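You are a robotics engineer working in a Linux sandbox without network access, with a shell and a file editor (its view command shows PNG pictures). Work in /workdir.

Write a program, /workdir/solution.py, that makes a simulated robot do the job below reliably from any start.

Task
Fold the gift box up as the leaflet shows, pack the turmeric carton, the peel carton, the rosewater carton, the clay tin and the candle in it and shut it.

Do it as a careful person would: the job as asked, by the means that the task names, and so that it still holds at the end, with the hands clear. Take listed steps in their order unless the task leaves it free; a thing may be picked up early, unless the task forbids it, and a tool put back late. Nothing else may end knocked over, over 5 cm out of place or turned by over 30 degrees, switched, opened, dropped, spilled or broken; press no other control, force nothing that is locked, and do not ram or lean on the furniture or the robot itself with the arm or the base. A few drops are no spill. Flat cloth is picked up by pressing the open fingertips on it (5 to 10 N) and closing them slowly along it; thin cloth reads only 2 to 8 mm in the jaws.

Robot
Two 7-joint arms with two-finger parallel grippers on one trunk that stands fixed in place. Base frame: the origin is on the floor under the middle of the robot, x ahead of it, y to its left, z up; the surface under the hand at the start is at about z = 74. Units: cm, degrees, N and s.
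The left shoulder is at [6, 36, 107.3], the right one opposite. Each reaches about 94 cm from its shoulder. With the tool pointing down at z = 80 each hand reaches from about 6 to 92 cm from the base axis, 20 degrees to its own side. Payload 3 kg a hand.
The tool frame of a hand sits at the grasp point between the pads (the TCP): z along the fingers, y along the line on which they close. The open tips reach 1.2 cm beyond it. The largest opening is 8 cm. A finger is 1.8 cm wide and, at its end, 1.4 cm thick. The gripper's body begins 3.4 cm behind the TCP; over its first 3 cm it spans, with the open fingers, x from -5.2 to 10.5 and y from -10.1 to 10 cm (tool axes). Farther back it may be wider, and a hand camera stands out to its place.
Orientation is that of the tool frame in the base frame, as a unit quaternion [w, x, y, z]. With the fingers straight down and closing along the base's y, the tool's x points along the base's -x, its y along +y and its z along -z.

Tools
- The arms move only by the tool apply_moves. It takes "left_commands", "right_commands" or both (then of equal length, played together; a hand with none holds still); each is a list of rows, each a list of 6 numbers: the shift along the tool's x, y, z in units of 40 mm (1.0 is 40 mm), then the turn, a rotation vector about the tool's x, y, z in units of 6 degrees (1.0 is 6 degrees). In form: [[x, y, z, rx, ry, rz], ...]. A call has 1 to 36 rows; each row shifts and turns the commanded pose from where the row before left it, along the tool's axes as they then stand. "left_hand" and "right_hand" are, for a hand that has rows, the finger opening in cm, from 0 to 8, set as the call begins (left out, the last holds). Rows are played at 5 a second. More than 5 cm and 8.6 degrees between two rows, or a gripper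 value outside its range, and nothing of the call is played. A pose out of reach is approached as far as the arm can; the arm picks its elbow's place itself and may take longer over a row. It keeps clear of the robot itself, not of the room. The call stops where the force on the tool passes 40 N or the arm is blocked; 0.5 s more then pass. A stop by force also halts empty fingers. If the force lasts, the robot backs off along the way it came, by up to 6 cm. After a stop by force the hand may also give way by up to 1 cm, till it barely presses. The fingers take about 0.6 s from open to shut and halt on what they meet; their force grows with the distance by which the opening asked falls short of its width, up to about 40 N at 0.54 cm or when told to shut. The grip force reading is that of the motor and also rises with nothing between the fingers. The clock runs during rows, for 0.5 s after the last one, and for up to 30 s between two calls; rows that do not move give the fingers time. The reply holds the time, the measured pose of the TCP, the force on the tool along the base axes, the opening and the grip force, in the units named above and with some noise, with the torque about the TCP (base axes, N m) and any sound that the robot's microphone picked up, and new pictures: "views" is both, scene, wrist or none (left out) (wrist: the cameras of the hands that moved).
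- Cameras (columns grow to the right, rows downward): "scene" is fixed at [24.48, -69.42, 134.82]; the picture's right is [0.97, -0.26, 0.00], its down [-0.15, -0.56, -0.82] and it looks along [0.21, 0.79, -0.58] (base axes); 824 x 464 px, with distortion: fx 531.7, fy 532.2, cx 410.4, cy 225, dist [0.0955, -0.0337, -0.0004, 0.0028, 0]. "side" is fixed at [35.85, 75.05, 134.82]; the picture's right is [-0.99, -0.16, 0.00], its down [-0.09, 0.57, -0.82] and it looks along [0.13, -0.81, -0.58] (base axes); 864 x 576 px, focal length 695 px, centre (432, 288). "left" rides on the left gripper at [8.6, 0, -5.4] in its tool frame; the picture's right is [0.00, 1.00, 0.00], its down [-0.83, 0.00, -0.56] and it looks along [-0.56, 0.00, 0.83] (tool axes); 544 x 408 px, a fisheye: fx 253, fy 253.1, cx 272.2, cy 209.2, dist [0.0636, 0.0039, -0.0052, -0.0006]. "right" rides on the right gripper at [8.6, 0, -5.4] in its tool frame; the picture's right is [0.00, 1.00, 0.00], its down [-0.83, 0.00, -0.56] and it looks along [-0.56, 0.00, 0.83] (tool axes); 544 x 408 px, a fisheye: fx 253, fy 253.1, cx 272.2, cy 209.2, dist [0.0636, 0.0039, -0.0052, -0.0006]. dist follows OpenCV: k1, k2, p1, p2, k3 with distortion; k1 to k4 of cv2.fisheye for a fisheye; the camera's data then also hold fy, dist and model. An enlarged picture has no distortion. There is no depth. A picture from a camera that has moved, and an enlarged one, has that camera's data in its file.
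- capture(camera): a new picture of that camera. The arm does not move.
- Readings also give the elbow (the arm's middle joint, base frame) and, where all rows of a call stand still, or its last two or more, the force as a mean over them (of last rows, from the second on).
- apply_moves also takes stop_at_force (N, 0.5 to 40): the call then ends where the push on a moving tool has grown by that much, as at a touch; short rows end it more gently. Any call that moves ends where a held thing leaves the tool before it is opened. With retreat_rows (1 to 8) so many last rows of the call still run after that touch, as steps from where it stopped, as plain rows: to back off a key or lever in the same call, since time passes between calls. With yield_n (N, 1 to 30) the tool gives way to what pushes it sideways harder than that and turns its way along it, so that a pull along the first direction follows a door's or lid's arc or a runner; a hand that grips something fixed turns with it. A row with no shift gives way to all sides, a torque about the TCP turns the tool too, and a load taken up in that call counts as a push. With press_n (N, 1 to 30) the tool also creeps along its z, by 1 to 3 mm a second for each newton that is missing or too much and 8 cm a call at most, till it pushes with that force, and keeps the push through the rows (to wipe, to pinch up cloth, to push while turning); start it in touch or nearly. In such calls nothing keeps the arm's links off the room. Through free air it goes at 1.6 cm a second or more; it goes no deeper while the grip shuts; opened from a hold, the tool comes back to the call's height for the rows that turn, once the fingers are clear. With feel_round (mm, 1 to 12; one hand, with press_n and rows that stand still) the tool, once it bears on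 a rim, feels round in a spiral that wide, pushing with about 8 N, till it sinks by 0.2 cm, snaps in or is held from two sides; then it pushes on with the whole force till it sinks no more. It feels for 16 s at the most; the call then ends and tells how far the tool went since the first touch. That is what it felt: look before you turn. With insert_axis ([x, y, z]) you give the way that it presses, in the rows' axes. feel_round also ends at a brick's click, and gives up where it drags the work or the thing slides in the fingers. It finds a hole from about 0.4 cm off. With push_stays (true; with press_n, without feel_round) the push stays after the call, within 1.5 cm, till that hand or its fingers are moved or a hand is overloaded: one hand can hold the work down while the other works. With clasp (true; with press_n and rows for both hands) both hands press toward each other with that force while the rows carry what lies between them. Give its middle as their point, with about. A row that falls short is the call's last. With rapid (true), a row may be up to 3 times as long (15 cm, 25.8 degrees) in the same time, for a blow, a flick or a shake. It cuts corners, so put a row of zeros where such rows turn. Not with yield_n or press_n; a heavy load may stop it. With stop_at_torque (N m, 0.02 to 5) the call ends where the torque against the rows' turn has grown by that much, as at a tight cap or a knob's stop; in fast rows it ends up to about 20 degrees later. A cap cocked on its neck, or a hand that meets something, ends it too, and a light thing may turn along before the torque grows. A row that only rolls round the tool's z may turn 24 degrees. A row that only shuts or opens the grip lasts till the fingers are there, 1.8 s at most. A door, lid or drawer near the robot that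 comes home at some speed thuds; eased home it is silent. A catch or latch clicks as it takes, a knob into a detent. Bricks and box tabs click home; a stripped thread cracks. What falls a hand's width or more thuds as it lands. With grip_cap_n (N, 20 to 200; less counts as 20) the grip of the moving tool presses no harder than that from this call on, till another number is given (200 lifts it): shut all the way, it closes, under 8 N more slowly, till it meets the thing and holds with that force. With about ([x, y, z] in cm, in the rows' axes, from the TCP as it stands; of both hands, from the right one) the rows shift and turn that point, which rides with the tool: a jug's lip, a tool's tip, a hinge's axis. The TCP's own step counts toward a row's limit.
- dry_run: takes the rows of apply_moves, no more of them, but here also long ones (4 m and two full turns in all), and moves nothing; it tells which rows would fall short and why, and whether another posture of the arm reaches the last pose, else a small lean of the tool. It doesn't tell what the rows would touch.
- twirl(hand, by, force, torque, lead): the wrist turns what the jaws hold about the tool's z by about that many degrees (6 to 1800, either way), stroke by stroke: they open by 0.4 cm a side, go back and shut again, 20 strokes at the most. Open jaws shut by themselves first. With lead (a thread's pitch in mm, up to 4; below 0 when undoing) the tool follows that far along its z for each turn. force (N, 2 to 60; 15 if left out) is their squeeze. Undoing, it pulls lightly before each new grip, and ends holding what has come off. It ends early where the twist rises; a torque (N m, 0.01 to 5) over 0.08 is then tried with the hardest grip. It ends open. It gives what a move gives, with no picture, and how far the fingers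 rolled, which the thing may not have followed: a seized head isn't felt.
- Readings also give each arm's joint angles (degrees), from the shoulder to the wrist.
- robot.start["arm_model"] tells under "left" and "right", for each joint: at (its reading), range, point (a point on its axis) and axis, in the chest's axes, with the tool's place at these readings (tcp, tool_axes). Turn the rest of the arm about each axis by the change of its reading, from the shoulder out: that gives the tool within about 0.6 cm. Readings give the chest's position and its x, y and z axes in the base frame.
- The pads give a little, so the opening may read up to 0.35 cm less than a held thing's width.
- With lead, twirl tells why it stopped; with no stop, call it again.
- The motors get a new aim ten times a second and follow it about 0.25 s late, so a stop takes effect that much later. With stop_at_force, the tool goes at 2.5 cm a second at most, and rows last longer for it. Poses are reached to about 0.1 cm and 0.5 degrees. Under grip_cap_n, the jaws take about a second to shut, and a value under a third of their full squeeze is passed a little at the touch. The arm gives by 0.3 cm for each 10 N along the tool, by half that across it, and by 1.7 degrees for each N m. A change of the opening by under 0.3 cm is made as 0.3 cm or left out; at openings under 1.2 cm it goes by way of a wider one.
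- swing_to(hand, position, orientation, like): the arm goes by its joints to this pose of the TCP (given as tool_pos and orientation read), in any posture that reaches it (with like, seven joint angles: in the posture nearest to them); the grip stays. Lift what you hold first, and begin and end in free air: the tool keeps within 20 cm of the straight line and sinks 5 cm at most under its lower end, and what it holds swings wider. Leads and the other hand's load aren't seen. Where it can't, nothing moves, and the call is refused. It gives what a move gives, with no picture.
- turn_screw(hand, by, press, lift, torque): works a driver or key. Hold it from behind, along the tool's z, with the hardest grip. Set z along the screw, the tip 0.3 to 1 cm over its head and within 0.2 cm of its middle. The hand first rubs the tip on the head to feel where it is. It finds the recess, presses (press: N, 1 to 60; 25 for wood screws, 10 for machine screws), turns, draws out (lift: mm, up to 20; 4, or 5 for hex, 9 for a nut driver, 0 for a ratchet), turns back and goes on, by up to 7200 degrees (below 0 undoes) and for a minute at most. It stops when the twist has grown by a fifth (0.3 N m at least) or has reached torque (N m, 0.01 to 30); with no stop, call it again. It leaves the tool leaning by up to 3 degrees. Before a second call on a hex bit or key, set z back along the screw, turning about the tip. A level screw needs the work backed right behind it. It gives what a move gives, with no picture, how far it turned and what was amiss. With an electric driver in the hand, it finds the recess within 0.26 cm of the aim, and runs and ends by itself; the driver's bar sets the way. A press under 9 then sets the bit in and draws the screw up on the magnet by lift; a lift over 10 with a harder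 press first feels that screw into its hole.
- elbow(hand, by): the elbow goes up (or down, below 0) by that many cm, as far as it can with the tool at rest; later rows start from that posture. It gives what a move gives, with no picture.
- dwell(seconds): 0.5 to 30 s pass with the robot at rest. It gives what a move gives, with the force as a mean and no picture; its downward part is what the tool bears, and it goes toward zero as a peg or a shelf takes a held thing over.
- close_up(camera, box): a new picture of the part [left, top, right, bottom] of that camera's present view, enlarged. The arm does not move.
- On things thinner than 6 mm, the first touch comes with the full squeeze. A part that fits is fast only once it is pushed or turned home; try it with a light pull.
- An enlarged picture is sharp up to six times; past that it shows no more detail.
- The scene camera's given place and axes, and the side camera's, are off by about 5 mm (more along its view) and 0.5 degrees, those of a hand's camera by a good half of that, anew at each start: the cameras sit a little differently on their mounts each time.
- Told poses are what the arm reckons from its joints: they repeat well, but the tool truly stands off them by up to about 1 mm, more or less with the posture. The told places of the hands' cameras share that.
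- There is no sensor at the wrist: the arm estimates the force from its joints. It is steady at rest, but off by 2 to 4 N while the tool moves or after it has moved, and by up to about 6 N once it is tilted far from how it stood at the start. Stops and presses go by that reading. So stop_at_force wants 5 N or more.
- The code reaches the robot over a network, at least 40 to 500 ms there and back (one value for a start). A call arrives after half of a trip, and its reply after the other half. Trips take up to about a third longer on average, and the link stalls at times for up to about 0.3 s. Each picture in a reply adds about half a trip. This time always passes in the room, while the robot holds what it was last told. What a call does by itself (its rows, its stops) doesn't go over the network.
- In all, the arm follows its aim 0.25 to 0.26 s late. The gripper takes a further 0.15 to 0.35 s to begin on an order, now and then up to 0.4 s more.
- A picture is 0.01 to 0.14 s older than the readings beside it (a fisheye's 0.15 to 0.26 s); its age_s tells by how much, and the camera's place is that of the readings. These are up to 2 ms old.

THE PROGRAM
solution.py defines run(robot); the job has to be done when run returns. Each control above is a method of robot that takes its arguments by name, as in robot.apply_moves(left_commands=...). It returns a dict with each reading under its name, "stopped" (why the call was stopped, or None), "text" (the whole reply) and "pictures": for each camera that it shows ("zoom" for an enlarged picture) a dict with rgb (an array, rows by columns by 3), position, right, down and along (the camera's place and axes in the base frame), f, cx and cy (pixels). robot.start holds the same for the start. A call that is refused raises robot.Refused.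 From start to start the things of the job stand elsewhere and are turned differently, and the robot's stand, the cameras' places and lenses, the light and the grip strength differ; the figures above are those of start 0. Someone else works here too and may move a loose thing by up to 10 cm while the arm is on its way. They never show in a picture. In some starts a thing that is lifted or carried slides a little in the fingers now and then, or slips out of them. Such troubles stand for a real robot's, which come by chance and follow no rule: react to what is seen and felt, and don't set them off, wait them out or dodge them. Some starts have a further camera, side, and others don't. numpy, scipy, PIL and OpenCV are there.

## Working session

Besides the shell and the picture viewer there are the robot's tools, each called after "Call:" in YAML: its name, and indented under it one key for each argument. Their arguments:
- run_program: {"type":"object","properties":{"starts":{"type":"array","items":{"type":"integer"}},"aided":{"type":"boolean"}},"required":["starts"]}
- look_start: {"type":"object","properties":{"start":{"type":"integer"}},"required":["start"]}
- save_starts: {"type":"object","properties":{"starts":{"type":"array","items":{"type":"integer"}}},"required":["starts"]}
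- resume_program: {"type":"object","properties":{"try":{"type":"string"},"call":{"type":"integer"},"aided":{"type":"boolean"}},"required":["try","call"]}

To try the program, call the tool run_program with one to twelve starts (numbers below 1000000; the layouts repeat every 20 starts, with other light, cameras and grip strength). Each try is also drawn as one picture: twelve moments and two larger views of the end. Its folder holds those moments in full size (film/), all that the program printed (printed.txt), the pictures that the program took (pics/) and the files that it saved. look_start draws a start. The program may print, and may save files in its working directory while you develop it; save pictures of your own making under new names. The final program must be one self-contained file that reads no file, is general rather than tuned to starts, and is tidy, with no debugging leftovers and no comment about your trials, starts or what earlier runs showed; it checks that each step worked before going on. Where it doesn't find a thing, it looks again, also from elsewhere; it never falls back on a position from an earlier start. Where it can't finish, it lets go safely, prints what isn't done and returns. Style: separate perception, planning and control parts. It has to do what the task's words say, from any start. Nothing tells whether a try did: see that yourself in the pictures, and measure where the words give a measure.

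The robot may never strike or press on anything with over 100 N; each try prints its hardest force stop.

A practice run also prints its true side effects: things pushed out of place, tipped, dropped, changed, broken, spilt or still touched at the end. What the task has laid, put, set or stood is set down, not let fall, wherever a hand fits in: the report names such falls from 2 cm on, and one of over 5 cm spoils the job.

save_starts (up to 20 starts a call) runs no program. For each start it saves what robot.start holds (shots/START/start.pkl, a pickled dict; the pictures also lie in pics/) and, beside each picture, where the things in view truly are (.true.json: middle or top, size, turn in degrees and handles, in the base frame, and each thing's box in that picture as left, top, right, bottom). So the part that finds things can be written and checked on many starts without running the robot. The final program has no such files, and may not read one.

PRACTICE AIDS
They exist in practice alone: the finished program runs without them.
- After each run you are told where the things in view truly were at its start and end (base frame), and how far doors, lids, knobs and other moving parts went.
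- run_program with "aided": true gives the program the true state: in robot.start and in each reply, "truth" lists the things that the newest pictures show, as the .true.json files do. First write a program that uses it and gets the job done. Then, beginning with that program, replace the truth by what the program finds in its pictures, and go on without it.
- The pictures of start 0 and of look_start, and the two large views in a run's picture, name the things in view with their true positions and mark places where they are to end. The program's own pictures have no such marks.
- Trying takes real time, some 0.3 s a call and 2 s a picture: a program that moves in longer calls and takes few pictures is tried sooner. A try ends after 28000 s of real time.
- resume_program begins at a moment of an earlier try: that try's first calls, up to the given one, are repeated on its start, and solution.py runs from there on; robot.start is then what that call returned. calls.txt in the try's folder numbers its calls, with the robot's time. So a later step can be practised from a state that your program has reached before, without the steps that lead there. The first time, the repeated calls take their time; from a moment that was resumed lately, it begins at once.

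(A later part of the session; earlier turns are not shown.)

```bash
cd /workdir && cat dev/steps.py
```

```text
def hold(g,B,s,p,z,y,cam,op=0,off=(0,0,1.2),depth=.8):
    h=HAND[s]; P=lambda d:B.at((p[0],p[1],.35+d),z,y,cam,off)
    travel(g,h,P(2),op); mv(g,h,[P(0),P(-depth)],step=.5,hold=1)
def line(a,b,step):
    a=np.array(a,float); b=np.array(b,float); n=max(1,math.ceil(np.linalg.norm(b-a)/step)); return [a+(b-a)*k/n for k in range(1,n+1)]
def edge_lift(g,B,s,c,o,w,upto=50,cam=None,tilt=14):
    h=HAND[s]; c=np.array(c,float); o=np.array(o,float)
    T=lambda r,z,tl=2.4:B.at(c+o*r+UP*z,lean(o,tl),o,cam,(0,4,1.2))
    travel(g,h,T(w+.3,1.5),8,out=B.R@V*s*6)
    mv(g,h,[T(*q) for q in line((w+.3,1.5),(w+.3,.2),.4)+line((w+.3,.2),(w+.25,0),.1)+line((w+.25,0),(w-.15,0),.06)],hold=1); st(g,B,'edge',h)
    path=[T(w-.15-.3*min(z,1)-z*z/(2.9*w),z) for z in np.arange(.1,2.05,.1)]
    mv(g,h,path); st(g,B,'lift',h)
    path=[T(*q) for q in line((w-.7,2),(w+.2,1.9),.45)+line((w+.2,1.9),(w+.2,.15),.6)+line((w+.2,.15),(w-.15,.15),.15)]
    for a in np.arange(8,upto+.1,2):
        lag=np.interp(a,[6,upto],[.35,.6])
        path.append(T(w*cd(a)+.15*sd(a)-np.interp(a,[8,20,upto],[.2,.3,.25]),.15+w*sd(a)-.15*cd(a)-lag,2.4+(tilt-2.4)*max(0,a-15)/(upto-15)))
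    mv(g,h,path); st(g,B,'lifted',h)
def push_over(g,B,s,c,o,w,a0,a1,cam,tl=10,r=3.6):
    h=HAND[s]; c=np.array(c,float); o=np.array(o,float); k=1 if o@np.array(cam)>0 else -1
    X=lambda x,z:B.at(c+o*x+UP*z,lean(o,tl),np.cross(o,UP),cam,(-.9*k,0,1.2))
    p,R=g.cmd[h]; mv(g,h,[(p+B.R@o*1.8,R),(p+B.R@o*4,R)],step=.9); st(g,B,'off',h)
    travel(g,h,X(w+.7,.6),0,z=79)
    path=[X(w*cd(a)+.15*sd(a)-.25,max(.6,w*sd(a)-.9)) for a in np.arange(a0,75,5)]+[X(r*cd(a)+.15*sd(a),.15+r*sd(a)-.15*cd(a)) for a in np.linspace(80,a1,int((a1-80)/5)+1)]
    mv(g,h,path,step=.6); st(g,B,'over',h)
    mv(g,h,path[::-1][:int((a1-65)/5):2]+[X(w*cd(55)+.5,w)],step=1.2); st(g,B,'off',h)
def side(g,B,s,up=-5.3):
    up*=B.m
    hold(g,B,-s,(0,-s*4.6),lean(-s*V,15),U,-s*V,depth=.85); st(g,B,'hold',HAND[-s])
    edge_lift(g,B,s,(up,s*8.15,0),s*V,4.85,cam=-B.m*U)
    push_over(g,B,s,(up*.5,s*8.15,0),s*V,4.85,20,143,s*V)
def away(g,B,s,op=None,u=0):
    h=HAND[s]; p,R=g.cmd[h]; a=p.copy(); a[2]=max(a[2],86); b=B.P((u,s*19,12)); b[0]=max(b[0],42)
    mv(g,h,[(a,R),(b,R)],op,step=4)
def ear(g,B,s,e,shut=0.6,log=False):
    """e=-1 front, +1 back"""
    h=HAND[s]
    E=lambda x,v:B.at((e*(7.06+x),s*v,2.5),-UP,-s*V,-B.m*U,(0,3,1.2))
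    travel(g,h,E(4.0,12.8),6)
    path=[E(4.0,11),E(4.0,9.8),E(3.7,8.4),E(3.0,7.0),E(2.0,5.9),E(.8,5.4),E(-.5,5.2),E(-1.4,5.15),E(-2.3,5.15)]
    if log:
        for i in range(0,9,3): mv(g,h,path[i:i+3],step=.5); st(g,B,f'ear{i}',h)
    else: mv(g,h,path,step=.8); st(g,B,'ear',h)
    mv(g,h,[path[-1]],shut,hold=6,grip_cap_n=20); st(g,B,'pinch',h)
    p,R=path[-1]; mv(g,h,[(p,R)]*5+[(p+UP*5,R)],6,step=1.2); st(g,B,'up',h)
def ears(g,B,seq,log=False):
    for s,e in seq:
        hold(g,B,-s,(-e*11,-s*4),lean(-e*U,8),V,-B.m*U); st(g,B,'hold',HAND[-s])
        ear(g,B,s,e,log=log); away(g,B,s); away(g,B,-s)
def ear_pose(B,s,e,a,b,r,h):
    d=s*V*cd(a)+UP*sd(a); n=-s*V*sd(a)+UP*cd(a)
    t=e*U*cd(b)+n*sd(b); nb=n*cd(b)-e*U*sd(b)
    return B.at(np.array([e*7.06,s*8.15,.15])+d*h+t*r,-d,nb,-t)
def ear2(g,B,s,e,top=152,a=76,log=False,r=None,hh=2.5,wait=0):
    h=HAND[s]; r=r or (4.5 if e<0 else 4.1)
    E=lambda b,z=hh,a=a:ear_pose(B,s,e,a,b,r,z)
    travel(g,h,E(0,6.2,72),4); mv(g,h,[E(0,hh,72)],step=1.3)
    mv(g,h,[E(0,hh,72)],.6,hold=2)
    if log: st(g,B,'straddle',h)
    path=[E(b,hh,np.interp(b,[0,30],[72,a])) for b in np.linspace(0,top,20)[1:]]
    if log:
        for i in range(0,19,5): mv(g,h,path[i:i+5],turn=8.5); st(g,B,f'ear{i}',h)
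    else: mv(g,h,path,turn=8.5); st(g,B,'ear',h)
    if wait: g.note(g.r.dwell(seconds=wait)); st(g,B,'dwell',h)
    mv(g,h,[E(b) for b in np.linspace(top,82,10)[1:]],turn=8.5)
    mv(g,h,[E(82)]*3+[E(82,7)],3,step=1.5); st(g,B,'up',h)
def wall_pose(B,s,u,a,h,cam,pitch=0):
    d=s*V*cd(a)+UP*sd(a); n=-s*V*sd(a)+UP*cd(a)
    return B.at(np.array([u,s*8.15,.15])+d*h,-d*cd(pitch)-U*sd(pitch),n,cam)
def pinch(g,B,s,u,a0=71,a=84,cam=U,pre=.3,pitch=0):
    h=HAND[s]; W=lambda a,z:wall_pose(B,s,u,a,z,cam,pitch)
    travel(g,h,W(a0+3,6.5),4); mv(g,h,[W(a0+3,2.4)],step=1.4)
    mv(g,h,[W(a0+3,2.4),W(a,2.4),W(a,2.4),W(a,2.4)],1.2)
    mv(g,h,[W(a,2.4)],0,hold=4,grip_cap_n=20)
    if pre: mv(g,h,[W(a,2.4-pre)])
def unpinch(g,B,s):
    h=HAND[s]; p,R=g.pose(h); mv(g,h,[(p,R)]*3+[(p-R[:,2]*5,R)],4,step=1.7)
def look(g,B,tag,P=(-6,0,3),half=14,cams=('scene',)):
    for c in cams: g.zoom(c,B.P(P),half)
    st(g,B,tag)
def turned(B,pose,about,axis,deg):
    """pose turned about a box-frame axis; deg follows the right-hand rule in box coordinates"""
    Q=B.R@rot(axis,deg)@B.R.T; o=B.P(about); return o+Q@(pose[0]-o),Q@pose[1]
def front(g,B,s,v=4.5,log=True):
    """s: worker's side"""
    h=HAND[s]; k=HAND[-s]; held=g.cmd[k]; tilt=lambda d:turned(B,held,(7.4,0,0),V,d)
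    F=lambda x,z,op,tl=15:B.at((-7.4+x,s*v,.15+z),lean(-U,tl),U,s*V,(0,op/2+1.35,1.2))
    mv(g,k,[tilt(6)],turn=2); st(g,B,'tilt',k)
    travel(g,h,F(-11.5,1.0,0),0)
    mv(g,h,[F(-10.2,1.0,0)],step=.5); st(g,B,'edge',h,k)
    g.go(**{h:[F(-9.8,1.4,0),F(-9.4,2,0)],k:[tilt(3),tilt(0)]},step=.3,turn=1.5); st(g,B,'down',h,k)
    mv(g,h,[F(x,z,0) for x,z in((-8.3,3.6),(-6.5,5.3),(-4.3,6.6))],step=.7); st(g,B,'up',h,k)
    mv(g,h,[F(-4.3,6.6,2.6)]*3+[F(x,z,2.6) for x,z in((-1.5,7.1),(.8,7))],2.6,step=.7); st(g,B,'up',h,k); look(g,B,'z')
    mv(g,h,[F(x,z,2.6) for x,z in((2.6,6.4),(3.6,5.4),(3.7,4.5))],step=.5); st(g,B,'over',h,k); look(g,B,'z')
    mv(g,h,[F(3.8,3.2,2.6,7),F(3.8,2,2.6,0)],step=.4); st(g,B,'in',h,k); look(g,B,'z')
    unpinch(g,B,-s); st(g,B,'free',h)
    mv(g,h,[F(3.8,2,2.6,0)]+[F(2.1,2,.9,0)]*6,0,grip_cap_n=30,step=.5); st(g,B,'click',h); look(g,B,'z')
    p,R=g.cmd[h]; mv(g,h,[(p,R)]*3+[(p+UP*6,R)],4,step=1.5); look(g,B,'z')
def press_over(g,B,s,top,wait,u=-2.6,r=3.7,tl=10):
    h=HAND[s]; c=np.array((u,s*8.15,0)); o=s*V; w=4.85
    X=lambda x,z:B.at(c+o*x+UP*z,lean(o,tl),np.cross(o,UP),o,(-.9,0,1.2))
    A=lambda a:X(r*cd(a)+.15*sd(a),.15+r*sd(a)-.15*cd(a))
    travel(g,h,X(4,3.6),0,z=81)
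    mv(g,h,[A(a) for a in np.linspace(80,top,14)],step=.6)
    if wait: g.note(g.r.dwell(seconds=wait)); st(g,B,'dwell',h)
    mv(g,h,[A(a) for a in np.arange(top,75,-12)]+[X(3.5,5)],step=1.2); away(g,B,s); st(g,B,'off',h)
def ear3(g,B,s,e,b0=-10,top=152,wait=0,hh=2.5):
    h=HAND[s]; r=4.5 if e<0 else 4.1
    E=lambda b,z=hh,a=82:ear_pose(B,s,e,a,b,r,z)
    travel(g,h,E(b0,6.2,88),5,z=81); mv(g,h,[E(b0,hh,88)],step=1.3)
    mv(g,h,[E(b0,hh,88),E(b0),E(b0)]+[E(b) for b in np.linspace(b0,top,int((top-b0)/8.3)+2)[1:]],.6,turn=8.5); st(g,B,'ear',h)
    if wait: g.note(g.r.dwell(seconds=wait))
    mv(g,h,[E(b,hh,86) for b in np.linspace(top,86,10)[1:]],turn=8.5)
    mv(g,h,[E(86,hh,86)]*3+[E(86,7,86)],3,step=1.5); st(g,B,'up',h)
def front(g,B,s,v=4.5,op=3.2,TL=28):
    """s: worker's side"""
    h=HAND[s]; k=HAND[-s]; held=g.cmd[k]; tilt=lambda d:turned(B,held,(7.4,0,0),V,d)
    F=lambda x,z,op,tl=15:B.at((-7.4+x,s*v,.15+z),lean(-U,tl),U,s*V,(0,op/2+1.35,1.2))
    O=lambda x,z,op,tl:B.at((-7.4+x,s*v,.15+z),lean(-U,tl),U,s*V,(0,-op/2,1.2))
    mv(g,k,[tilt(6)],turn=2)
    travel(g,h,F(-11.5,1.0,0),0)
    mv(g,h,[F(-10.2,1.0,0)],step=.5)
    g.go(**{h:[F(-9.8,1.4,0),F(-9.4,2,0)],k:[tilt(3),tilt(0)]},step=.3,turn=1.5)
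    mv(g,h,[F(x,z,0) for x,z in((-8.4,3.9),(-6.6,6.0),(-3.7,7.9),(-1,8.5))],step=.7); st(g,B,'up',h,k)
    mv(g,h,[F(-7,7.5,0),F(-9.5,5.5,0,TL)],step=1.5); st(g,B,'off',h)
    mv(g,h,[F(-8,4,op,TL)]*3+[F(x,z,op,TL) for x,z in((-4.4,4),(-2,5.4),(.6,6))],op,step=.7); st(g,B,'up2',h,k)
    mv(g,h,[O(-.2,3.9,op,TL)],step=.5); st(g,B,'over',h,k); look(g,B,'z')
    mv(g,h,[O(-.2,3.5,op,14)],step=.3,turn=2); st(g,B,'in1',h,k)
    mv(g,h,[O(-.2,2.8,op,4),O(-.2,1.9,op,0)],step=.3,turn=2); st(g,B,'in',h,k); look(g,B,'z')
    unpinch(g,B,-s); st(g,B,'free',h)
    mv(g,h,[O(-.2,1.9,op,0)]+[O(-.2,1.9,.9,0)]*8,0,grip_cap_n=30,step=.5); st(g,B,'click',h)
    p,R=g.cmd[h]; mv(g,h,[(p,R)]*3+[(p+UP*6,R)],4,step=1.5); look(g,B,'z')
def front(g,B,s,v=4.0,op=4.2,TL=15,rho=4.2):
    """s: worker's side"""
    h=HAND[s]; k=HAND[-s]; held=g.cmd[k]; tilt=lambda d:turned(B,held,(7.4,0,0),V,d)
    F=lambda x,z,op,tl=TL:B.at((-7.4+x,s*v,.15+z),lean(-U,tl),U,s*V,(0,op/2+1.35,1.2))
    O=lambda x,z,op,tl:B.at((-7.4+x,s*v,.15+z),lean(-U,tl),U,s*V,(0,-op/2,1.2))
    A=lambda t:F(rho*sd(t)-.15*cd(t),4.86+rho*cd(t)+.15*sd(t)+.35*np.clip((t-70)/20,0,1),op)
    mv(g,k,[tilt(6)],turn=2)
    travel(g,h,F(-11.5,1.0,0),0)
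    mv(g,h,[F(-10.2,1.0,0)],step=.5)
    g.go(**{h:[F(-9.8,1.4,0),F(-9.4,2,0)],k:[tilt(3),tilt(0)]},step=.3,turn=1.5)
    mv(g,h,[F(x,z,0) for x,z in((-8.4,3.9),(-6.6,6.1),(-3.7,8.1))],step=.7); st(g,B,'up',h)
    mv(g,h,[F(-3.7,8.1,op)]*3+[A(0)],op,step=.7); st(g,B,'0',h,k)
    for t in(20,40,65,90): mv(g,h,[A(t-10),A(t)],step=.4); st(g,B,str(t),h)
    mv(g,h,[F(4.2,4.6,op)],step=.3); st(g,B,'100',h,k)
    mv(g,h,[F(4.1,4.6,3)]*5,3,step=.3); st(g,B,'back',h); look(g,B,'z')
    unpinch(g,B,-s); away(g,B,-s); st(g,B,'free',h)
    mv(g,h,[O(-.15,3,3,8)],step=.3,turn=2); st(g,B,'in1',h)
    mv(g,h,[O(-.15,1.9,3,0)],step=.3,turn=2); st(g,B,'in',h); look(g,B,'z')
    mv(g,h,[O(-.15,1.9,.9,0)]*8,0,grip_cap_n=30,step=.5); st(g,B,'click',h)
    p,R=g.cmd[h]; mv(g,h,[(p,R)]*3+[(p+UP*6,R)],4,step=1.5); look(g,B,'z')
def front_pose(B,s,v,z): return B.at((-7.1,s*v,z),-UP,U,s*V)
def grab_front(g,B,s,v=4.0,z=2):
    h=HAND[s]; travel(g,h,front_pose(B,s,v,6.5),4); mv(g,h,[front_pose(B,s,v,z)],step=1.5)
    mv(g,h,[front_pose(B,s,v,z)]*5,0,grip_cap_n=200)
def over_x(g,B,s,c,o,w,top,wait,tl=10):
    h=HAND[s]; c=np.array(c,float); r=w-1.15
    X=lambda x,z:B.at(c+o*x+UP*z,lean(o,tl),np.cross(o,UP),o,(-.9,0,1.2))
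    A=lambda a:X(r*cd(a)+.15*sd(a),.15+r*sd(a)-.15*cd(a)+.3*np.clip((a-150)/30,0,1))
    p,R=g.cmd[h]; mv(g,h,[(p+B.R@o*1.8,R),(p+B.R@o*4,R)],step=.9); st(g,B,'off',h)
    travel(g,h,X(w+.7,.6),0,z=79)
    mv(g,h,[X(w*cd(a)+.15*sd(a)-.25,max(.6,w*sd(a)-.9)) for a in np.arange(20,75,7)]+[A(a) for a in np.linspace(80,top,15)],step=.6)
    if wait: g.note(g.r.dwell(seconds=wait))
    st(g,B,'over',h)
    mv(g,h,[A(a) for a in np.arange(top,80,-14)]+[X(2,5)],step=1.2); st(g,B,'off',h)
def over_y(g,B,s,c,o,w,top,wait,tl=15):
    h=HAND[s]; c=np.array(c,float); r=w-1.15
    X=lambda x,z,tl=tl:B.at(c+o*x+UP*z,lean(o,tl),-o,s*V,(0,1.35,1.2))
    A=lambda a:X(r*cd(a)+.15*sd(a),.15+r*sd(a)-.15*cd(a)+.3*np.clip((a-150)/30,0,1),np.interp(a,[100,170],[tl,0]))
    p,R=g.cmd[h]; mv(g,h,[(p+B.R@o*1.8,R),(p+B.R@o*3,R)],step=.9); st(g,B,'off',h)
    travel(g,h,X(w+.7,.85),0,z=82)
    mv(g,h,[X(w*cd(a)+.15*sd(a)-.25,max(.85,w*sd(a)-.9)) for a in np.arange(20,75,7)]+[A(a) for a in np.linspace(80,top,15)],step=.6)
    if wait: g.note(g.r.dwell(seconds=wait))
    st(g,B,'over',h)
    mv(g,h,[A(a) for a in np.arange(top,80,-14)]+[X(2,5)],step=1.2); st(g,B,'off',h)
def wing(g,B,s,top=178,wait=5):
    hold(g,B,-s,(23,-s*4.0),lean(-s*V,15),U,-s*V,depth=.85); st(g,B,'hold',HAND[-s])
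    edge_lift(g,B,s,(18.3,s*7.7,0),s*V,4.1,cam=-B.m*U)
    over_x(g,B,s,(19.5,s*7.7,0),s*V,4.1,top,wait)
def lift_x(g,B,s,c,o,w,pen=.55,tl=1,log=(),upto=60):
    h=HAND[s]; c=np.array(c,float)
    X=lambda x,z,tl=tl:B.at(c+o*x+UP*z,lean(o,tl),np.cross(o,UP),o,(-.9,0,1.2))
    travel(g,h,X(w+.4,1.5),0)
    mv(g,h,[X(*q) for q in line((w+.4,1.5),(w+.4,.2),.45)+line((w+.4,.2),(w+.3,0),.1)+line((w+.3,0),(w-pen*.7,0),.08)],hold=1); st(g,B,'edge',h)
    P=lambda a:X((w-pen)*cd(a),w*sd(a)*(1-.3*pen/w))
    a0=0
    for a in list(log)+[upto]:
        mv(g,h,[P(b) for b in np.arange(a0+2,a+.1,2)]); a0=a; st(g,B,f'a{a}',h)
def on_x(g,B,s,c,o,w,top,wait,a0=25,tl=10):
    h=HAND[s]; c=np.array(c,float); r=w-1.15
    X=lambda x,z:B.at(c+o*x+UP*z,lean(o,tl),np.cross(o,UP),o,(-.9,0,1.2))
    A=lambda a:X(r*cd(a)+.15*sd(a),.15+r*sd(a)-.15*cd(a)+.3*np.clip((a-150)/30,0,1))
    mv(g,h,[X(w+.6,3),X(w+.6,.6)],step=.7); st(g,B,'off',h)
    mv(g,h,[X(w*cd(a)+.15*sd(a)-.25,max(.6,w*sd(a)-.9)) for a in np.arange(a0,75,7)]+[A(a) for a in np.linspace(80,top,15)],step=.6)
    if wait: g.note(g.r.dwell(seconds=wait))
    st(g,B,'over',h)
    mv(g,h,[A(a) for a in np.arange(top,80,-14)]+[X(2,5)],step=1.2); st(g,B,'off',h)
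def pry(g,B,s,c,o,w,cam,d=3.3,top=24,depth=.9,gap=.3,log=(3,8,16)):
    h=HAND[s]; c=np.array(c,float); o=np.array(o,float)
    P=lambda ph,op,z:B.at(c-o*(d+1.35)+UP*(.3+z),lean(-o,ph),o,cam,(0,-(op/2+1.35),1.2))
    op0=d+w+gap
    def span(ph):
        return (d+1.35)*cd(ph)+math.sqrt(w*w-((d+1.35)*sd(ph))**2)-1.35
    travel(g,h,P(-1,op0,2),op0)
    mv(g,h,[P(-1,op0,0),P(-1,op0,-depth)],step=.5,hold=2); st(g,B,'press',h)
    mv(g,h,[P(-1,op0,-depth)]*2+[P(-1,d+w,-depth)]*4,0,grip_cap_n=20); st(g,B,'shut',h)
    a0=0
    for a in list(log)+[top]:
        mv(g,h,[P(b,span(b),-depth) for b in np.arange(a0+1,a+.1,1)],hold=1); a0=a; st(g,B,f'ph{a} span{span(a):.2f}',h)
    op=g.last[h+'_opening']
    mv(g,h,[P(top,op,-depth),P(top,op,.3)],min(8,op+.6),step=.5); st(g,B,'rel',h)
    mv(g,h,[P(top,op,1.5),P(top,op,6)],8,step=1.5); st(g,B,'up',h)
def hold1(g,B,s,p,e,out,depth=1.2,ln=17,pitch=5.5):
    """one finger of the open hand presses at p; the hand's middle lies toward e"""
    h=HAND[s]; z=unit(lean(out,ln)+unit(e)*sd(pitch))
    P=lambda d:B.at((p[0],p[1],.3+d),z,e,out,(.9,-5.35,1.2))
    travel(g,h,P(2),8); mv(g,h,[P(0),P(-depth)],step=.5,hold=1)
def pad_lift(g,B,s,c,o,w,cam,op=6.5,upto=46,log=(),pen=.65):
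    h=HAND[s]; c=np.array(c,float); o=np.array(o,float); t0=math.degrees(.36/op)
    T=lambda r,z,tl=t0:B.at(c+o*r+UP*z,lean(o,tl),o,cam,(0,op/2,1.2))
    travel(g,h,T(w+.4,1.5),op,out=B.R@V*s*6)
    mv(g,h,[T(*q) for q in line((w+.4,1.5),(w+.4,.25),.45)+line((w+.4,.25),(w+.35,.02),.12)+line((w+.35,.02),(w-.3,.02),.08)],hold=1); st(g,B,'edge',h,HAND[-s])
    def P(a):
        q=np.interp(a,[0,7,25,upto],[.3,pen,pen,.4])
        return T((w-q)*cd(a),.02+(w-.25)*sd(a),t0+10*max(0,a-15)/(upto-15))
    a0=0
    for a in list(log)+[upto]:
        mv(g,h,[P(b) for b in np.arange(a0+1,a+.1,1 if a<=12 else 2)]); a0=a; st(g,B,f'a{a}',h,HAND[-s])
def pad_lift(g,B,s,c,o,w,cam,op=6.5,tops=(13,32,52),pen=.75,rock=False):
    h=HAND[s]; c=np.array(c,float); o=np.array(o,float); t0=math.degrees(.36/op)
    def T(r,z,a=0):
        tl=t0+8*max(0,a-20)/30
        if rock: tl=math.degrees(math.asin((.2-z)/(op+1.35*(z>.2)))) if z>.02 else t0
        return B.at(c+o*r+UP*z,lean(o,tl),o,cam,(0,op/2,1.2))
    p,R=T(w+.4,.02); travel(g,h,(p+UP*1.4,R),op,out=B.R@V*s*6)
    mv(g,h,[(p+UP*.7,R),(p+UP*.25,R),(p+UP*.1,R),(p,R)]+[T(*q) for q in line((w+.4,.02),(w-.3,.02),.1)],hold=1); st(g,B,'edge',h,HAND[-s])
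    z0=0
    for top in tops:
        P=lambda a:T((w-np.interp(a,[0,6,25,55],[q0,pen,pen,pen-.3]))*cd(a),.02+(w-.25)*sd(a),a)
        path=[P(a) for a in np.arange(2,top+.1,2)]
        mv(g,h,path,hold=0); st(g,B,f'a{top}',h,HAND[-s])
        if top!=tops[-1]:
            z=.02+(w-.25)*sd(top)
            mv(g,h,[T(*q) for q in line((w*cd(top),z),(w+.3,z*.8),.5)+line((w+.3,z*.8),(w+.3,.1),.5)+line((w+.3,.1),(w-.3,.1),.2)]); st(g,B,'seat',h)
def on_pad(g,B,s,c,o,w,cam,op,a0,top,wait):
    h=HAND[s]; c=np.array(c,float); o=np.array(o,float)
    def A(a):
        r=np.interp(a,[a0,95],[w-.4,w-1.15])
        return B.at(c+o*(r*cd(a)+.15*sd(a))+UP*(.15+r*sd(a)-.15*cd(a)),lean(o,np.interp(a,[a0,90,140],[-15,8,3])),o,cam,(0,op/2,1.2))
    mv(g,h,[A(a) for a in np.linspace(a0+5,95,9)],turn=4); st(g,B,'95',h)
    mv(g,h,[A(a) for a in np.linspace(100,top,10)])
    g.note(g.r.dwell(seconds=wait)); st(g,B,'over',h)
    p,R=A(85); mv(g,h,[A(a) for a in np.arange(top,84,-14)]+[(p+B.R@o,R),(p+B.R@o+UP*3,R)],step=1.2); st(g,B,'off',h)
def front_pose(B,s,v,z,ln=0): return B.at((-7.1,s*v,z),lean(s*V,ln),U,s*V)
def grab_front(g,B,s,v=4.0,z=2,ln=0):
    h=HAND[s]; travel(g,h,front_pose(B,s,v,7,ln),4); mv(g,h,[front_pose(B,s,v,z,ln)],step=1.5)
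    mv(g,h,[front_pose(B,s,v,z,ln)]*5,0,grip_cap_n=200)
def pad_lift(g,B,s,c,o,w,cam,op=6.5,tops=(16,28,54),pen=.7,rock=False,q0=.3):
    h=HAND[s]; c=np.array(c,float); o=np.array(o,float); t0=math.degrees(.33/op)
    def T(r,z,a=0):
        tl=t0+8*max(0,a-28)/26
        if rock: tl=math.degrees(math.asin((.25-z)/(op+1.35*(z>.25)))) if z>0 else t0
        return B.at(c+o*r+UP*z,lean(o,tl),o,cam,(0,op/2,1.2))
    p,R=T(w+.5,-.03); travel(g,h,(p+UP*1.4,R),op,out=B.R@V*s*6)
    path=[(p+UP*.7,R)]
    for top in tops:
        path+=[(p+UP*.3,R),(p+UP*.1,R),(p,R)]+[T(*q) for q in line((w+.5,-.03),(w-q0,-.03),.13)]
        mv(g,h,path,hold=1); st(g,B,'edge',h)
        P=lambda a:T((w-np.interp(a,[0,6,25,55],[q0,pen,pen,pen-.3]))*cd(a),(w-.25)*sd(a),a)
        mv(g,h,[P(a) for a in np.arange(2,top+.1,2)]); st(g,B,f'a{top}',h)
        z=(w-.25)*sd(top)
        path=[T(*q) for q in line(((w-pen)*cd(top),z),(w+.6,z),.5)+[(w+.6,z)]*2+line((w+.6,z),(w+.5,.6),.5)]
def raise_lid(g,B,s,top=104,wait=6,ln=25,v=1):
    h=HAND[s]; k=HAND[-s]; held=g.cmd[k]; up=lambda z:(held[0]+UP*z,held[1])
    X=lambda u,z:B.at((u,s*v,z),lean(U,ln),V,-U,(.9,0,1.2))
    def A(a):
        if a<65: return X(7.4+18.45*cd(a)-1.5*sd(ln),.15+18.45*sd(a)-1.5*cd(ln))
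        return X(7.4+17*cd(a)+.15*sd(a),.15+17*sd(a))
    travel(g,h,X(27.5,1.3),0,z=82)
    mv(g,k,[up(2.7)],step=1); st(g,B,'up',k)
    mv(g,h,[X(25.3,1.3)],step=.6); st(g,B,'under',h,k)
    g.go(**{h:[A(10),A(14)],k:[up(1),up(0)]},step=.5); st(g,B,'down',h,k)
    mv(g,h,[A(a) for a in np.arange(18,61,4)],step=1.5); st(g,B,'60',h,k)
    mv(g,h,[A(a) for a in np.arange(64,top+.1,4)],step=1.5)
    g.note(g.r.dwell(seconds=wait)); st(g,B,'top',h,k)
    p,R=A(44); mv(g,h,[A(a) for a in np.arange(top-6,43,-6)]+[(p+B.R@U*2.5,R),(p+B.R@U*2.5+UP*10,R)],step=2.5); st(g,B,'off',h)
def raise_lid(g,B,s,top=102,wait=6,ln=8,v=2):
    h=HAND[s]; k=HAND[-s]; held=g.cmd[k]; up=lambda z:(held[0]+UP*z,held[1])
    X=lambda u,z,ln=ln:B.at((u,s*v,z),lean(U,ln),U,s*V,(0,4,1.2))
    def A(a):
        r=np.interp(a,[30,70],[18.4,18.2]); return X(7.4+r*cd(a)+.2*sd(a),.15+r*sd(a)-.7,np.interp(a,[30,95],[ln,28]))
    travel(g,h,X(27,.9),8,z=82)
    mv(g,k,[up(1.4)],step=1); st(g,B,'up',k)
    mv(g,h,[X(25.7,.9)],step=.5); st(g,B,'under',h,k)
    g.go(**{h:[A(6),A(8)],k:[up(.7),up(0)]},step=.5); st(g,B,'down',h,k)
    mv(g,h,[A(a) for a in np.arange(12,61,4)],step=1.5); st(g,B,'60',h,k)
    mv(g,h,[A(a) for a in np.arange(64,top+.1,4)],step=1.5)
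    g.note(g.r.dwell(seconds=wait)); st(g,B,'top',h,k)
    p,R=A(50); mv(g,h,[A(a) for a in np.arange(top-6,49,-6)]+[(p+B.R@U*1.5,R),(p+B.R@U*1.5+UP*10,R)],step=2.5); st(g,B,'off',h)
def raise_lid(g,B,s,top=98,wait=20,ln=8,v=2):
    h=HAND[s]; k=HAND[-s]; held=g.cmd[k]; up=lambda z:(held[0]+UP*z,held[1])
    X=lambda u,z,ln=ln:B.at((u,s*v,z),lean(U,ln),U,s*V,(0,4,1.2))
    def A(a):
        r=np.interp(a,[8,30,60],[18.45,18.65,18.8]); return X(7.4+r*cd(a)+.2*sd(a),.15+r*sd(a)-.7,np.interp(a,[30,95],[ln,32]))
    travel(g,h,X(27,.9),8,z=82)
    mv(g,k,[up(1.4)],step=1)
    mv(g,h,[X(25.7,.9)],step=.5)
    g.go(**{h:[A(6),A(8)],k:[up(.7),up(0)]},step=.5); st(g,B,'down',h,k)
    mv(g,h,[A(a) for a in np.arange(12,33,4)],step=1.5); st(g,B,'32',h,k)
    mv(g,h,[A(a) for a in np.arange(36,61,4)],step=1.5); st(g,B,'60',h,k)
    mv(g,h,[A(a) for a in np.arange(64,85,4)],step=1.5); st(g,B,'84',h,k)
    mv(g,h,[A(a) for a in np.arange(86,top+.1,4)],step=1.5); st(g,B,'top',h,k)
    g.note(g.r.dwell(seconds=wait)); st(g,B,'top',h,k)
    p,R=A(56); mv(g,h,[A(a) for a in np.arange(top-6,55,-6)]+[(p+B.R@U*2,R),(p+B.R@U*2+UP*10,R)],step=2.5); st(g,B,'off',h)
def side_pose(B,s,u,z,pitch): return B.at((u,s*8.15,z),lean(-U,pitch),V,-U)
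def grab_side(g,B,s,u=-4.0,z=3.3,pitch=30):
    h=HAND[s]; p,R=side_pose(B,s,u,z,pitch); travel(g,h,(p-R[:,2]*4,R),3,z=84); mv(g,h,[(p,R)],step=1.4)
    mv(g,h,[(p,R)]*5,0,grip_cap_n=200)
def lid_pose(B,s,b,l,v=2,r=11.8,ln=None,dz=0):
    a=b+l; H=np.array([7.4+4.8*cd(b),.15+4.8*sd(b)]); d=np.array([cd(a),sd(a)]); n=np.array([sd(a),-cd(a)])
    if ln is None: ln=np.interp(a,[50,100,135,170],[8,22,18,0])
    if a<90-ln: q=H+13.9*d+.15*n-(13.9-r)*np.array([sd(ln),cd(ln)])
    else: q=H+r*d+.15*n
    return B.at((q[0],s*v,q[1]+dz),lean(U,ln),U,s*V,(0,4,1.2))
def shut(g,B,s):
    h=HAND[s]; k=HAND[-s]; L=lambda b,l,**kw:lid_pose(B,s,b,l,**kw)
    travel(g,h,L(32,6),8,z=97)
    mv(g,h,[L(b,13) for b in np.arange(34,91,4)],step=1.5); st(g,B,'up',h,k)
    mv(g,h,[L(90,l) for l in np.arange(16,29,3)],step=1.5); st(g,B,"28",h,k)
    p,R=g.cmd[k]; mv(g,k,[(p,R)]*4+[(p-R[:,2]*3.5,R),(p-R[:,2]*3.5-B.R@V*s*12,R)],2,step=1.7); st(g,B,'free',h)
    away(g,B,-s,u=-5)
    for a,b in((30,55),(58,70),(72,78),(80,85),(87,90)):
        mv(g,h,[L(90,l) for l in np.arange(a,b+.1,1.5)]); g.cap('scene'); st(g,B,f'l{b}',h)
    mv(g,h,[L(90,90,dz=-.25)],step=.1,hold=2); st(g,B,'press',h)
    mv(g,h,[L(90,90,dz=-.6)],step=.1,hold=2); st(g,B,'press',h)
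    mv(g,h,[L(90,90,dz=1)],step=.4,hold=2); st(g,B,'lift',h)
    mv(g,h,[L(90,90,dz=14)],step=1.5,hold=2); g.cap('scene'); st(g,B,'lift',h)
    away(g,B,s); g.cap('scene'); st(g,B,'end')
def lid_pose(B,s,b,l,v=2,r=None,ln=None,dz=0):
    a=b+l; H=np.array([7.4+4.8*cd(b),.15+4.8*sd(b)]); d=np.array([cd(a),sd(a)]); n=np.array([sd(a),-cd(a)])
    if ln is None: ln=np.interp(a,[50,100,150,175],[4,20,20,14])
    if r is None: r=np.interp(a,[100,165],[11.9,9.6])
    if a<90-ln: q=H+13.9*d+.15*n-(13.9-r)*np.array([sd(ln),cd(ln)])
    else: q=H+r*d+(.15+max(0,1.8*sd(ln-180+a)))*n
    return B.at((q[0],s*v,q[1]+dz),lean(U,ln),V,U,(-.9,0,1.2))
def brace(g,B,s,v=2.6,ln=20,depth=.7):
    h=HAND[s]; P=lambda d:B.at((-7.55,s*v,5.1+d),lean(-U,ln),V,-U,(-.25,0,1.2))
    travel(g,h,P(1.5),8,z=84); mv(g,h,[P(0),P(-depth)],step=.5,hold=1)
def shut(g,B,s):
    h=HAND[s]; k=HAND[-s]; L=lambda b,l,**kw:lid_pose(B,s,b,l,**kw)
    travel(g,h,L(32,6),0,z=97)
    mv(g,h,[L(b,13) for b in np.arange(34,91,4)],step=1.5); st(g,B,'up',h,k)
    for a,b in((16,30),(32,56),(58,70),(72,78),(79.5,85.5),(87,90)):
        mv(g,h,[L(90,l) for l in np.arange(a,b+.1,2 if b<72 else 1.5)]); st(g,B,f'l{b}',h,k)
        assert np.linalg.norm(B.inv(g.truth['gift box']['centre'])[:2])<2
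    mv(g,h,[L(90,90,dz=-.25)],step=.1,hold=2); st(g,B,'press',h)
    mv(g,h,[L(90,90,dz=-.6)],step=.1,hold=2); st(g,B,'press',h)
    mv(g,h,[L(90,90,dz=1)],step=.4,hold=2); st(g,B,'lift',h)
    mv(g,h,[L(90,90,dz=14)],step=1.5,hold=2); st(g,B,'lift',h)
    away(g,B,s); away(g,B,-s); g.cap('scene'); st(g,B,'end')
```

```bash
cd /workdir && cat dev/mock.py dev/e36.py dev/c6.py; python3 dev/mock.py | tail -40
```

```text
"""kinematic stand-in: python3 dev/mock.py [solution.py]"""
import sys, pickle, numpy as np, runpy, collections
sys.path.insert(0,'/workdir/dev')
import kin_in as K
from scipy.spatial.transform import Rotation as Rot
class T(dict):
    def __missing__(s,k): return {'now':99}
class Mock:
    class Refused(Exception): pass
    def __init__(s,n=3):
        s.start=pickle.load(open(f'/workdir/shots/{n}/start.pkl','rb')); s.t=0
        s.j={h:np.array(s.start[h+'_joint angles']) for h in('left','right')}
        s.c={}
        for h in s.j:
            F=K.fk(h,s.j[h])[7]; q=s.start[h+'_orientation']
            s.c[h]=(np.array(s.start[h+'_tool_pos'],float),Rot.from_quat([q[1],q[2],q[3],q[0]]).as_matrix())
        s.op={'left':8,'right':8}
    def reply(s):
        r={'time_s':s.t,'stopped':None,'text':'','pictures':s.start['pictures'],'truth':[]}
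        for h in s.j:
            x,y,z,w=Rot.from_matrix(s.c[h][1]).as_quat()
            r.update({h+'_tool_pos':list(s.c[h][0]),h+'_orientation':[w,x,y,z],h+'_wrist_force':[0,0,0],h+'_opening':s.op[h],h+'_joint angles':[round(float(a),1) for a in s.j[h]],h+'_gripper_force':0})
        return r
    def apply_moves(s,**k):
        for h in s.j:
            if k.get(h+'_hand') is not None: s.op[h]=k[h+'_hand']
            for row in k.get(h+'_commands') or []:
                p,R=s.c[h]; row=np.array(row); s.c[h]=(p+R@row[:3]*4,R@Rot.from_rotvec(np.radians(row[3:]*6)).as_matrix())
                s.j[h],e=K.ik(h,s.j[h],*s.c[h])
                if e>.3: print('  MOCK unreachable',h,round(e,1),s.j[h].round())
        s.t+=.7+.2*len(k.get('left_commands') or k.get('right_commands'))
        return s.reply()
    def dwell(s,seconds): s.t+=seconds; return s.reply()
    def capture(s,camera): return s.reply()
    def close_up(s,camera,box): return s.reply()
if __name__=='__main__':
    m=runpy.run_path(sys.argv[1] if len(sys.argv)>1 else '/workdir/solution.py'); G=m['run'].__globals__
    old=G['Rig'].__init__
    def init(s,r): old(s,r); s.truth=T()
    G['Rig'].__init__=init; G['st']=lambda g,B,tag,*h:print(g.n,tag,end='; ')
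    m['run'](Mock()); print('done')
def run(robot):
    g=Rig(robot); B=BF((45.6,-1.1),-6.8)
    s=1
    if g.last["time_s"]<1: away(g,B,-1,u=15); away(g,B,1,u=15); grab_front(g,B,-s,v=1,ln=18); unpinch(g,B,-s); g.truth['gift box']={'centre':B.o}
    brace(g,B,-s); st(g,B,'brace','right')
    shut(g,B,s)
import sys; sys.path.insert(0,'dev')
exec(open('dev/kin_in.py').read()); exec(open('dev/lib.py').read())
J0={'left':[7.5,-6.9,6.0,137.8,1.0,49.1,12.8],'right':[19.6,-3.7,4.8,124.6,0.4,59.1,24.4]}
def reach(h,pose):
    j=np.array(J0[h]); F=fk(h,j)[7]; p0,R0=F[:3,3],F[:3,:3]
    for t in np.linspace(0,1,16)[1:]: j,e=ik(h,j,p0+(pose[0]-p0)*t,blend(h,R0,pose[1],t))
    return j,e
def pair(s,W,ow,H,oh):
    jw,e1=reach(HAND[s],W); jh,e2=reach(HAND[-s],H)
    a=(W,ow,H,oh) if s>0 else (H,oh,W,ow)
    return round(hgap(*a),1),(clearance(jw,jh) if s>0 else clearance(jh,jw))[0],round(max(e1,e2),1)
if __name__=='__main__':
  for c,deg in(((38,0),-7),((38,0),15),((40,5),-34),((54,0),170)):
    B=BF(c,deg)
    for s in(1,-1):
      for cam in(-1,1):
        for vw,sl in((3.5,0),(3.5,8)):
            H=B.at((15,-s*3.2,.3),lean(-U,6),V,cam*U)
            z=lambda tl:unit(lean(U,tl)-s*V*sd(sl))
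            W1=B.at((29.2,s*vw,0),z(3),U,s*V,(0,3.25,1.2)); W2=B.at((28,s*vw,3),z(13),U,s*V,(0,3.25,1.2))
            X=B.at((23.3,s*vw,1.2),z(10),V,U,(-.9,0,1.2))
            print(c,deg,'s',s,'cam',cam,'v',vw,sl,pair(s,W1,6.5,H,8),pair(s,W2,6.5,H,8),pair(s,X,0,H,8))
8 brace; 10 up; 11 l30; 12 l56; 13 l70;   LINK (2.0, 'L5.9', 'L6.3') 14
14 l78;   LINK (1.1, 'L5.9', 'L6.3') 15
15 l85.5;   LINK (0.9, 'L5.9', 'L6.3') 16
16 l90;   LINK (0.8, 'L5.9', 'L6.3') 17
17 press;   LINK (0.8, 'L5.9', 'L6.3') 18
18 press;   LINK (1.1, 'L5.9', 'L6.3') 19
19 lift; 20 lift; 23 end; done
```

View /workdir/v/leaf.png

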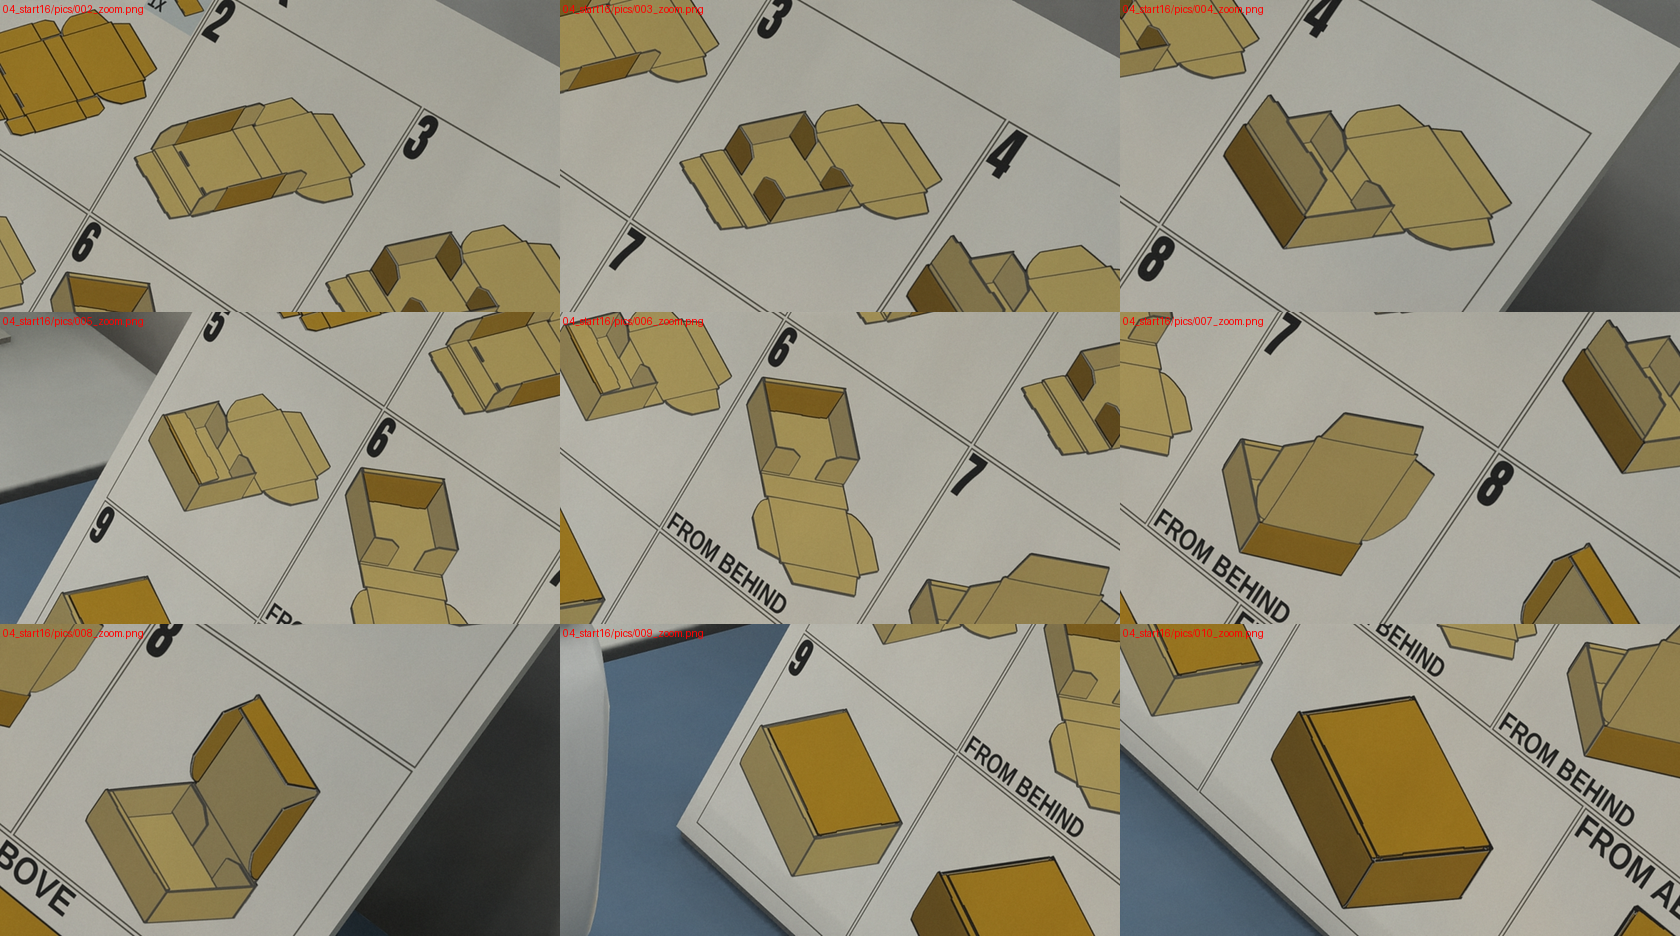

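```bash
cd /workdir && ls runs/043_start3 runs/043_start3/film; cat shots/3/*scene*.true.json 2>/dev/null | head -c 100; ls shots/3 shots/3/pics; python3 -c "
import json,glob
f=glob.glob('shots/3/**/*scene.true.json',recursive=True)[0]
for t in json.load(open(f)): print(t)
" | cut -c1-420
```

```text
runs/043_start3:
calls.txt
film
film.png
pics
printed.txt
solution.py

runs/043_start3/film:
00_593s.png
01_593s.png
02_624s.png
03_624s.png
04_624s.png
05_672s.png
06_672s.png
07_690s.png
08_690s.png
09_690s.png
10_690s.png
11_690s.png
shots/3:
pics
start.pkl

shots/3/pics:
000_left.json
000_left.png
000_left.true.json
000_right.json
000_right.png
000_right.true.json
000_scene.json
000_scene.png
000_scene.true.json
000_side.json
000_side.png
000_side.true.json
time_s
things
```

```bash
cd /workdir && python3 -c "
import json,glob
f='shots/3/pics/000_scene.true.json'
for t in json.load(open(f))['things']: print(t)
" | cut -c1-520; cat dev/e3[2345].py
```

```text
{'name': 'gift box', 'centre': [45.1, -0.8, 74.1], 'size': [16.3, 14.8, 0.3], 'yaw': -96.0, 'tilt': 0, 'foot_top_z': [74.0, 74.3], 'box': [343, 253, 458, 334]}
{'name': 'turmeric carton', 'centre': [51.7, 15.2, 74.9], 'size': [5.4, 3.6, 1.8], 'yaw': -16.0, 'tilt': 0, 'foot_top_z': [74.0, 75.8], 'box': [391, 215, 422, 235]}
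{'name': 'gift box inside', 'top': [45.3, -0.8, 74.3], 'size': [13.6, 11.1], 'yaw': -96.0}
{'name': 'peel carton', 'centre': [40.9, 24.1, 74.9], 'size': [5.0, 3.4, 1.8], 'yaw': 159.0, 'tilt': 0, 'foot_top_z': [74.0, 75.8], 'box': [321, 200, 351, 218]}
{'name': 'rosewater carton', 'centre': [50.3, 22.2, 74.9], 'size': [6.2, 2.4, 1.8], 'yaw': 11.0, 'tilt': 0, 'foot_top_z': [74.0, 75.8], 'box': [370, 195, 406, 218]}
{'name': 'clay tin', 'centre': [43.6, -24.2, 74.8], 'size': [4.2, 4.2, 1.7], 'yaw': 99.0, 'tilt': 0, 'foot_top_z': [74.0, 75.7], 'box': [422, 388, 457, 424]}
{'name': 'candle', 'centre': [56.2, -21.9, 74.8], 'size': [3.7, 3.7, 1.6], 'yaw': -135.0, 'tilt': 0, 'foot_top_z': [74.0, 75.6], 'box': [510, 355, 541, 385]}
{'name': 'gift box left side', 'centre': [46.2, 9.8, 74.1], 'moves': 'turns', 'axis': [1.0, -0.1, 0.0], 'pivot': [46.0, 7.4, 74.1], 'now': -0.0, 'shut_open': [90.0, 0.0], 'box': [340, 237, 429, 264]}
{'name': 'gift box left front ear', 'centre': [36.3, 10.7, 74.1], 'handles': [[33.9, 10.0, 74.1]], 'moves': 'turns', 'axis': [0.1, 1.0, 0.0], 'pivot': [39.2, 10.5, 74.1], 'now': -0.0, 'shut_open': [90.0, 0.0], 'box': [306, 248, 344, 269]}
{'name': 'gift box left back ear', 'centre': [55.9, 8.8, 74.1], 'handles': [[57.9, 7.6, 74.1]], 'moves': 'turns', 'axis': [-0.1, -1.0, 0.0], 'pivot': [53.2, 9.1, 74.1], 'now': 0.0, 'shut_open': [90.0, 0.0], 'box': [424, 236, 461, 253]}
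{'name': 'gift box right back ear', 'centre': [53.8, -12.2, 74.1], 'handles': [[55.9, -12.0, 74.1]], 'moves': 'turns', 'axis': [-0.1, -1.0, 0.0], 'pivot': [51.1, -12.0, 74.1], 'now': 0.0, 'shut_open': [90.0, 0.0], 'box': [456, 314, 501, 341]}
{'name': 'gift box right side', 'centre': [44.1, -11.3, 74.1], 'moves': 'turns', 'axis': [-1.0, 0.1, 0.0], 'pivot': [44.3, -8.9, 74.1], 'now': -0.0, 'shut_open': [90.0, 0.0], 'box': [358, 318, 465, 358]}
{'name': 'gift box right lid wing', 'centre': [63.5, -12.2, 74.1], 'handles': [[64.5, -13.6, 74.1]], 'moves': 'turns', 'axis': [-1.0, 0.1, 0.0], 'pivot': [63.4, -10.3, 74.1], 'now': 0.0, 'shut_open': [90.0, 0.0], 'box': [493, 299, 575, 327]}
{'name': 'gift box right front ear', 'centre': [34.2, -10.3, 74.1], 'handles': [[31.9, -9.6, 74.1]], 'moves': 'turns', 'axis': [0.1, 1.0, 0.0], 'pivot': [37.1, -10.6, 74.1], 'now': -0.0, 'shut_open': [90.0, 0.0], 'box': [314, 334, 363, 362]}
{'name': 'gift box left lid wing', 'centre': [65.4, 6.8, 74.1], 'handles': [[66.7, 8.0, 74.1]], 'moves': 'turns', 'axis': [1.0, -0.1, 0.0], 'pivot': [65.0, 5.0, 74.1], 'now': 0.0, 'shut_open': [90.0, 0.0], 'box': [463, 230, 534, 251]}
{'name': 'gift box front wall', 'centre': [35.4, 0.2, 74.1], 'moves': 'turns', 'axis': [0.1, 1.0, 0.0], 'pivot': [37.8, 0.0, 74.1], 'now': -0.0, 'shut_open': [90.0, 0.0], 'box': [312, 264, 355, 339]}
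def run(robot):
    g=Rig(robot); B=BF((37.7,-.2),-6.8)
    away(g,B,-1,u=5); away(g,B,1,u=5)
    for s in(1,-1):
        hold1(g,B,-s,(20.5,-s*4.9),-U,-s*V); st(g,B,'hold',HAND[-s])
        pad_lift(g,B,s,(21,s*7.7,0),s*V,4.1,-U,log=(5,11,24))
        if g.truth[('left' if s>0 else 'right')+' lid wing']['now']>25: over_x(g,B,s,(21,s*7.7,0),s*V,4.1,165,5)
        away(g,B,s,u=15); away(g,B,-s,u=15)
        g.cap('scene'); st(g,B,'wings')
def run(robot):
    g=Rig(robot); B=BF((37.7,-.2),-6.8)
    away(g,B,-1,u=5); away(g,B,1,u=5)
    for s in(1,-1):
        hold1(g,B,-s,(20.8,-s*5),-U,-s*V); st(g,B,'hold',HAND[-s])
        pad_lift(g,B,s,(21.6,s*7.7,0),s*V,4.1,-U)
        if g.truth[('left' if s>0 else 'right')+' lid wing']['now']>25: over_x(g,B,s,(21,s*7.7,0),s*V,4.1,165,5)
        away(g,B,s,u=15); away(g,B,-s,u=15)
    s=1
    grab_front(g,B,-s,v=1,ln=18); st(g,B,'grab',HAND[-s])
    pad_lift(g,B,s,(25.98,0,0),U,3.92,s*V,op=8,rock=True)
    if g.truth['lid flap']['now']>25: on_pad(g,B,s,(25.98,0,0),U,3.92,s*V,8,52,168,5)
    g.cap('scene'); st(g,B,'end')
def run(robot):
    g=Rig(robot); B=BF((37.65,-.15),-6.8)
    s=1
    if g.last["time_s"]<1: away(g,B,-1,u=15); away(g,B,1,u=15); grab_front(g,B,-s,v=1,ln=18)
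    pad_lift(g,B,s,(25.98,0,0),U,3.92,s*V,op=8,rock=True,q0=.8,pen=1.2)
    if g.truth['lid flap']['now']<25: return
    on_pad(g,B,s,(25.98,0,0),U,3.92,s*V,8,52,172,6)
    raise_lid(g,B,s)
    g.cap('scene'); st(g,B,'end')
def run(robot):
    g=Rig(robot); B=BF((37.65,-.15),-6.8)
    s=1
    if g.last["time_s"]<1: away(g,B,-1,u=15); away(g,B,1,u=15); grab_front(g,B,-s,v=1,ln=18)
    raise_lid(g,B,s)
    away(g,B,s,u=15)
    p,R=g.cmd['right']; mv(g,'right',[(p+B.R@U*8,R)],step=1); B=BF(B.P((8,0,0)),B.deg)
    unpinch(g,B,-s); st(g,B,'slid')
    grab_side(g,B,-s); st(g,B,'side','right')
    g.cap('scene'); st(g,B,'end')
```

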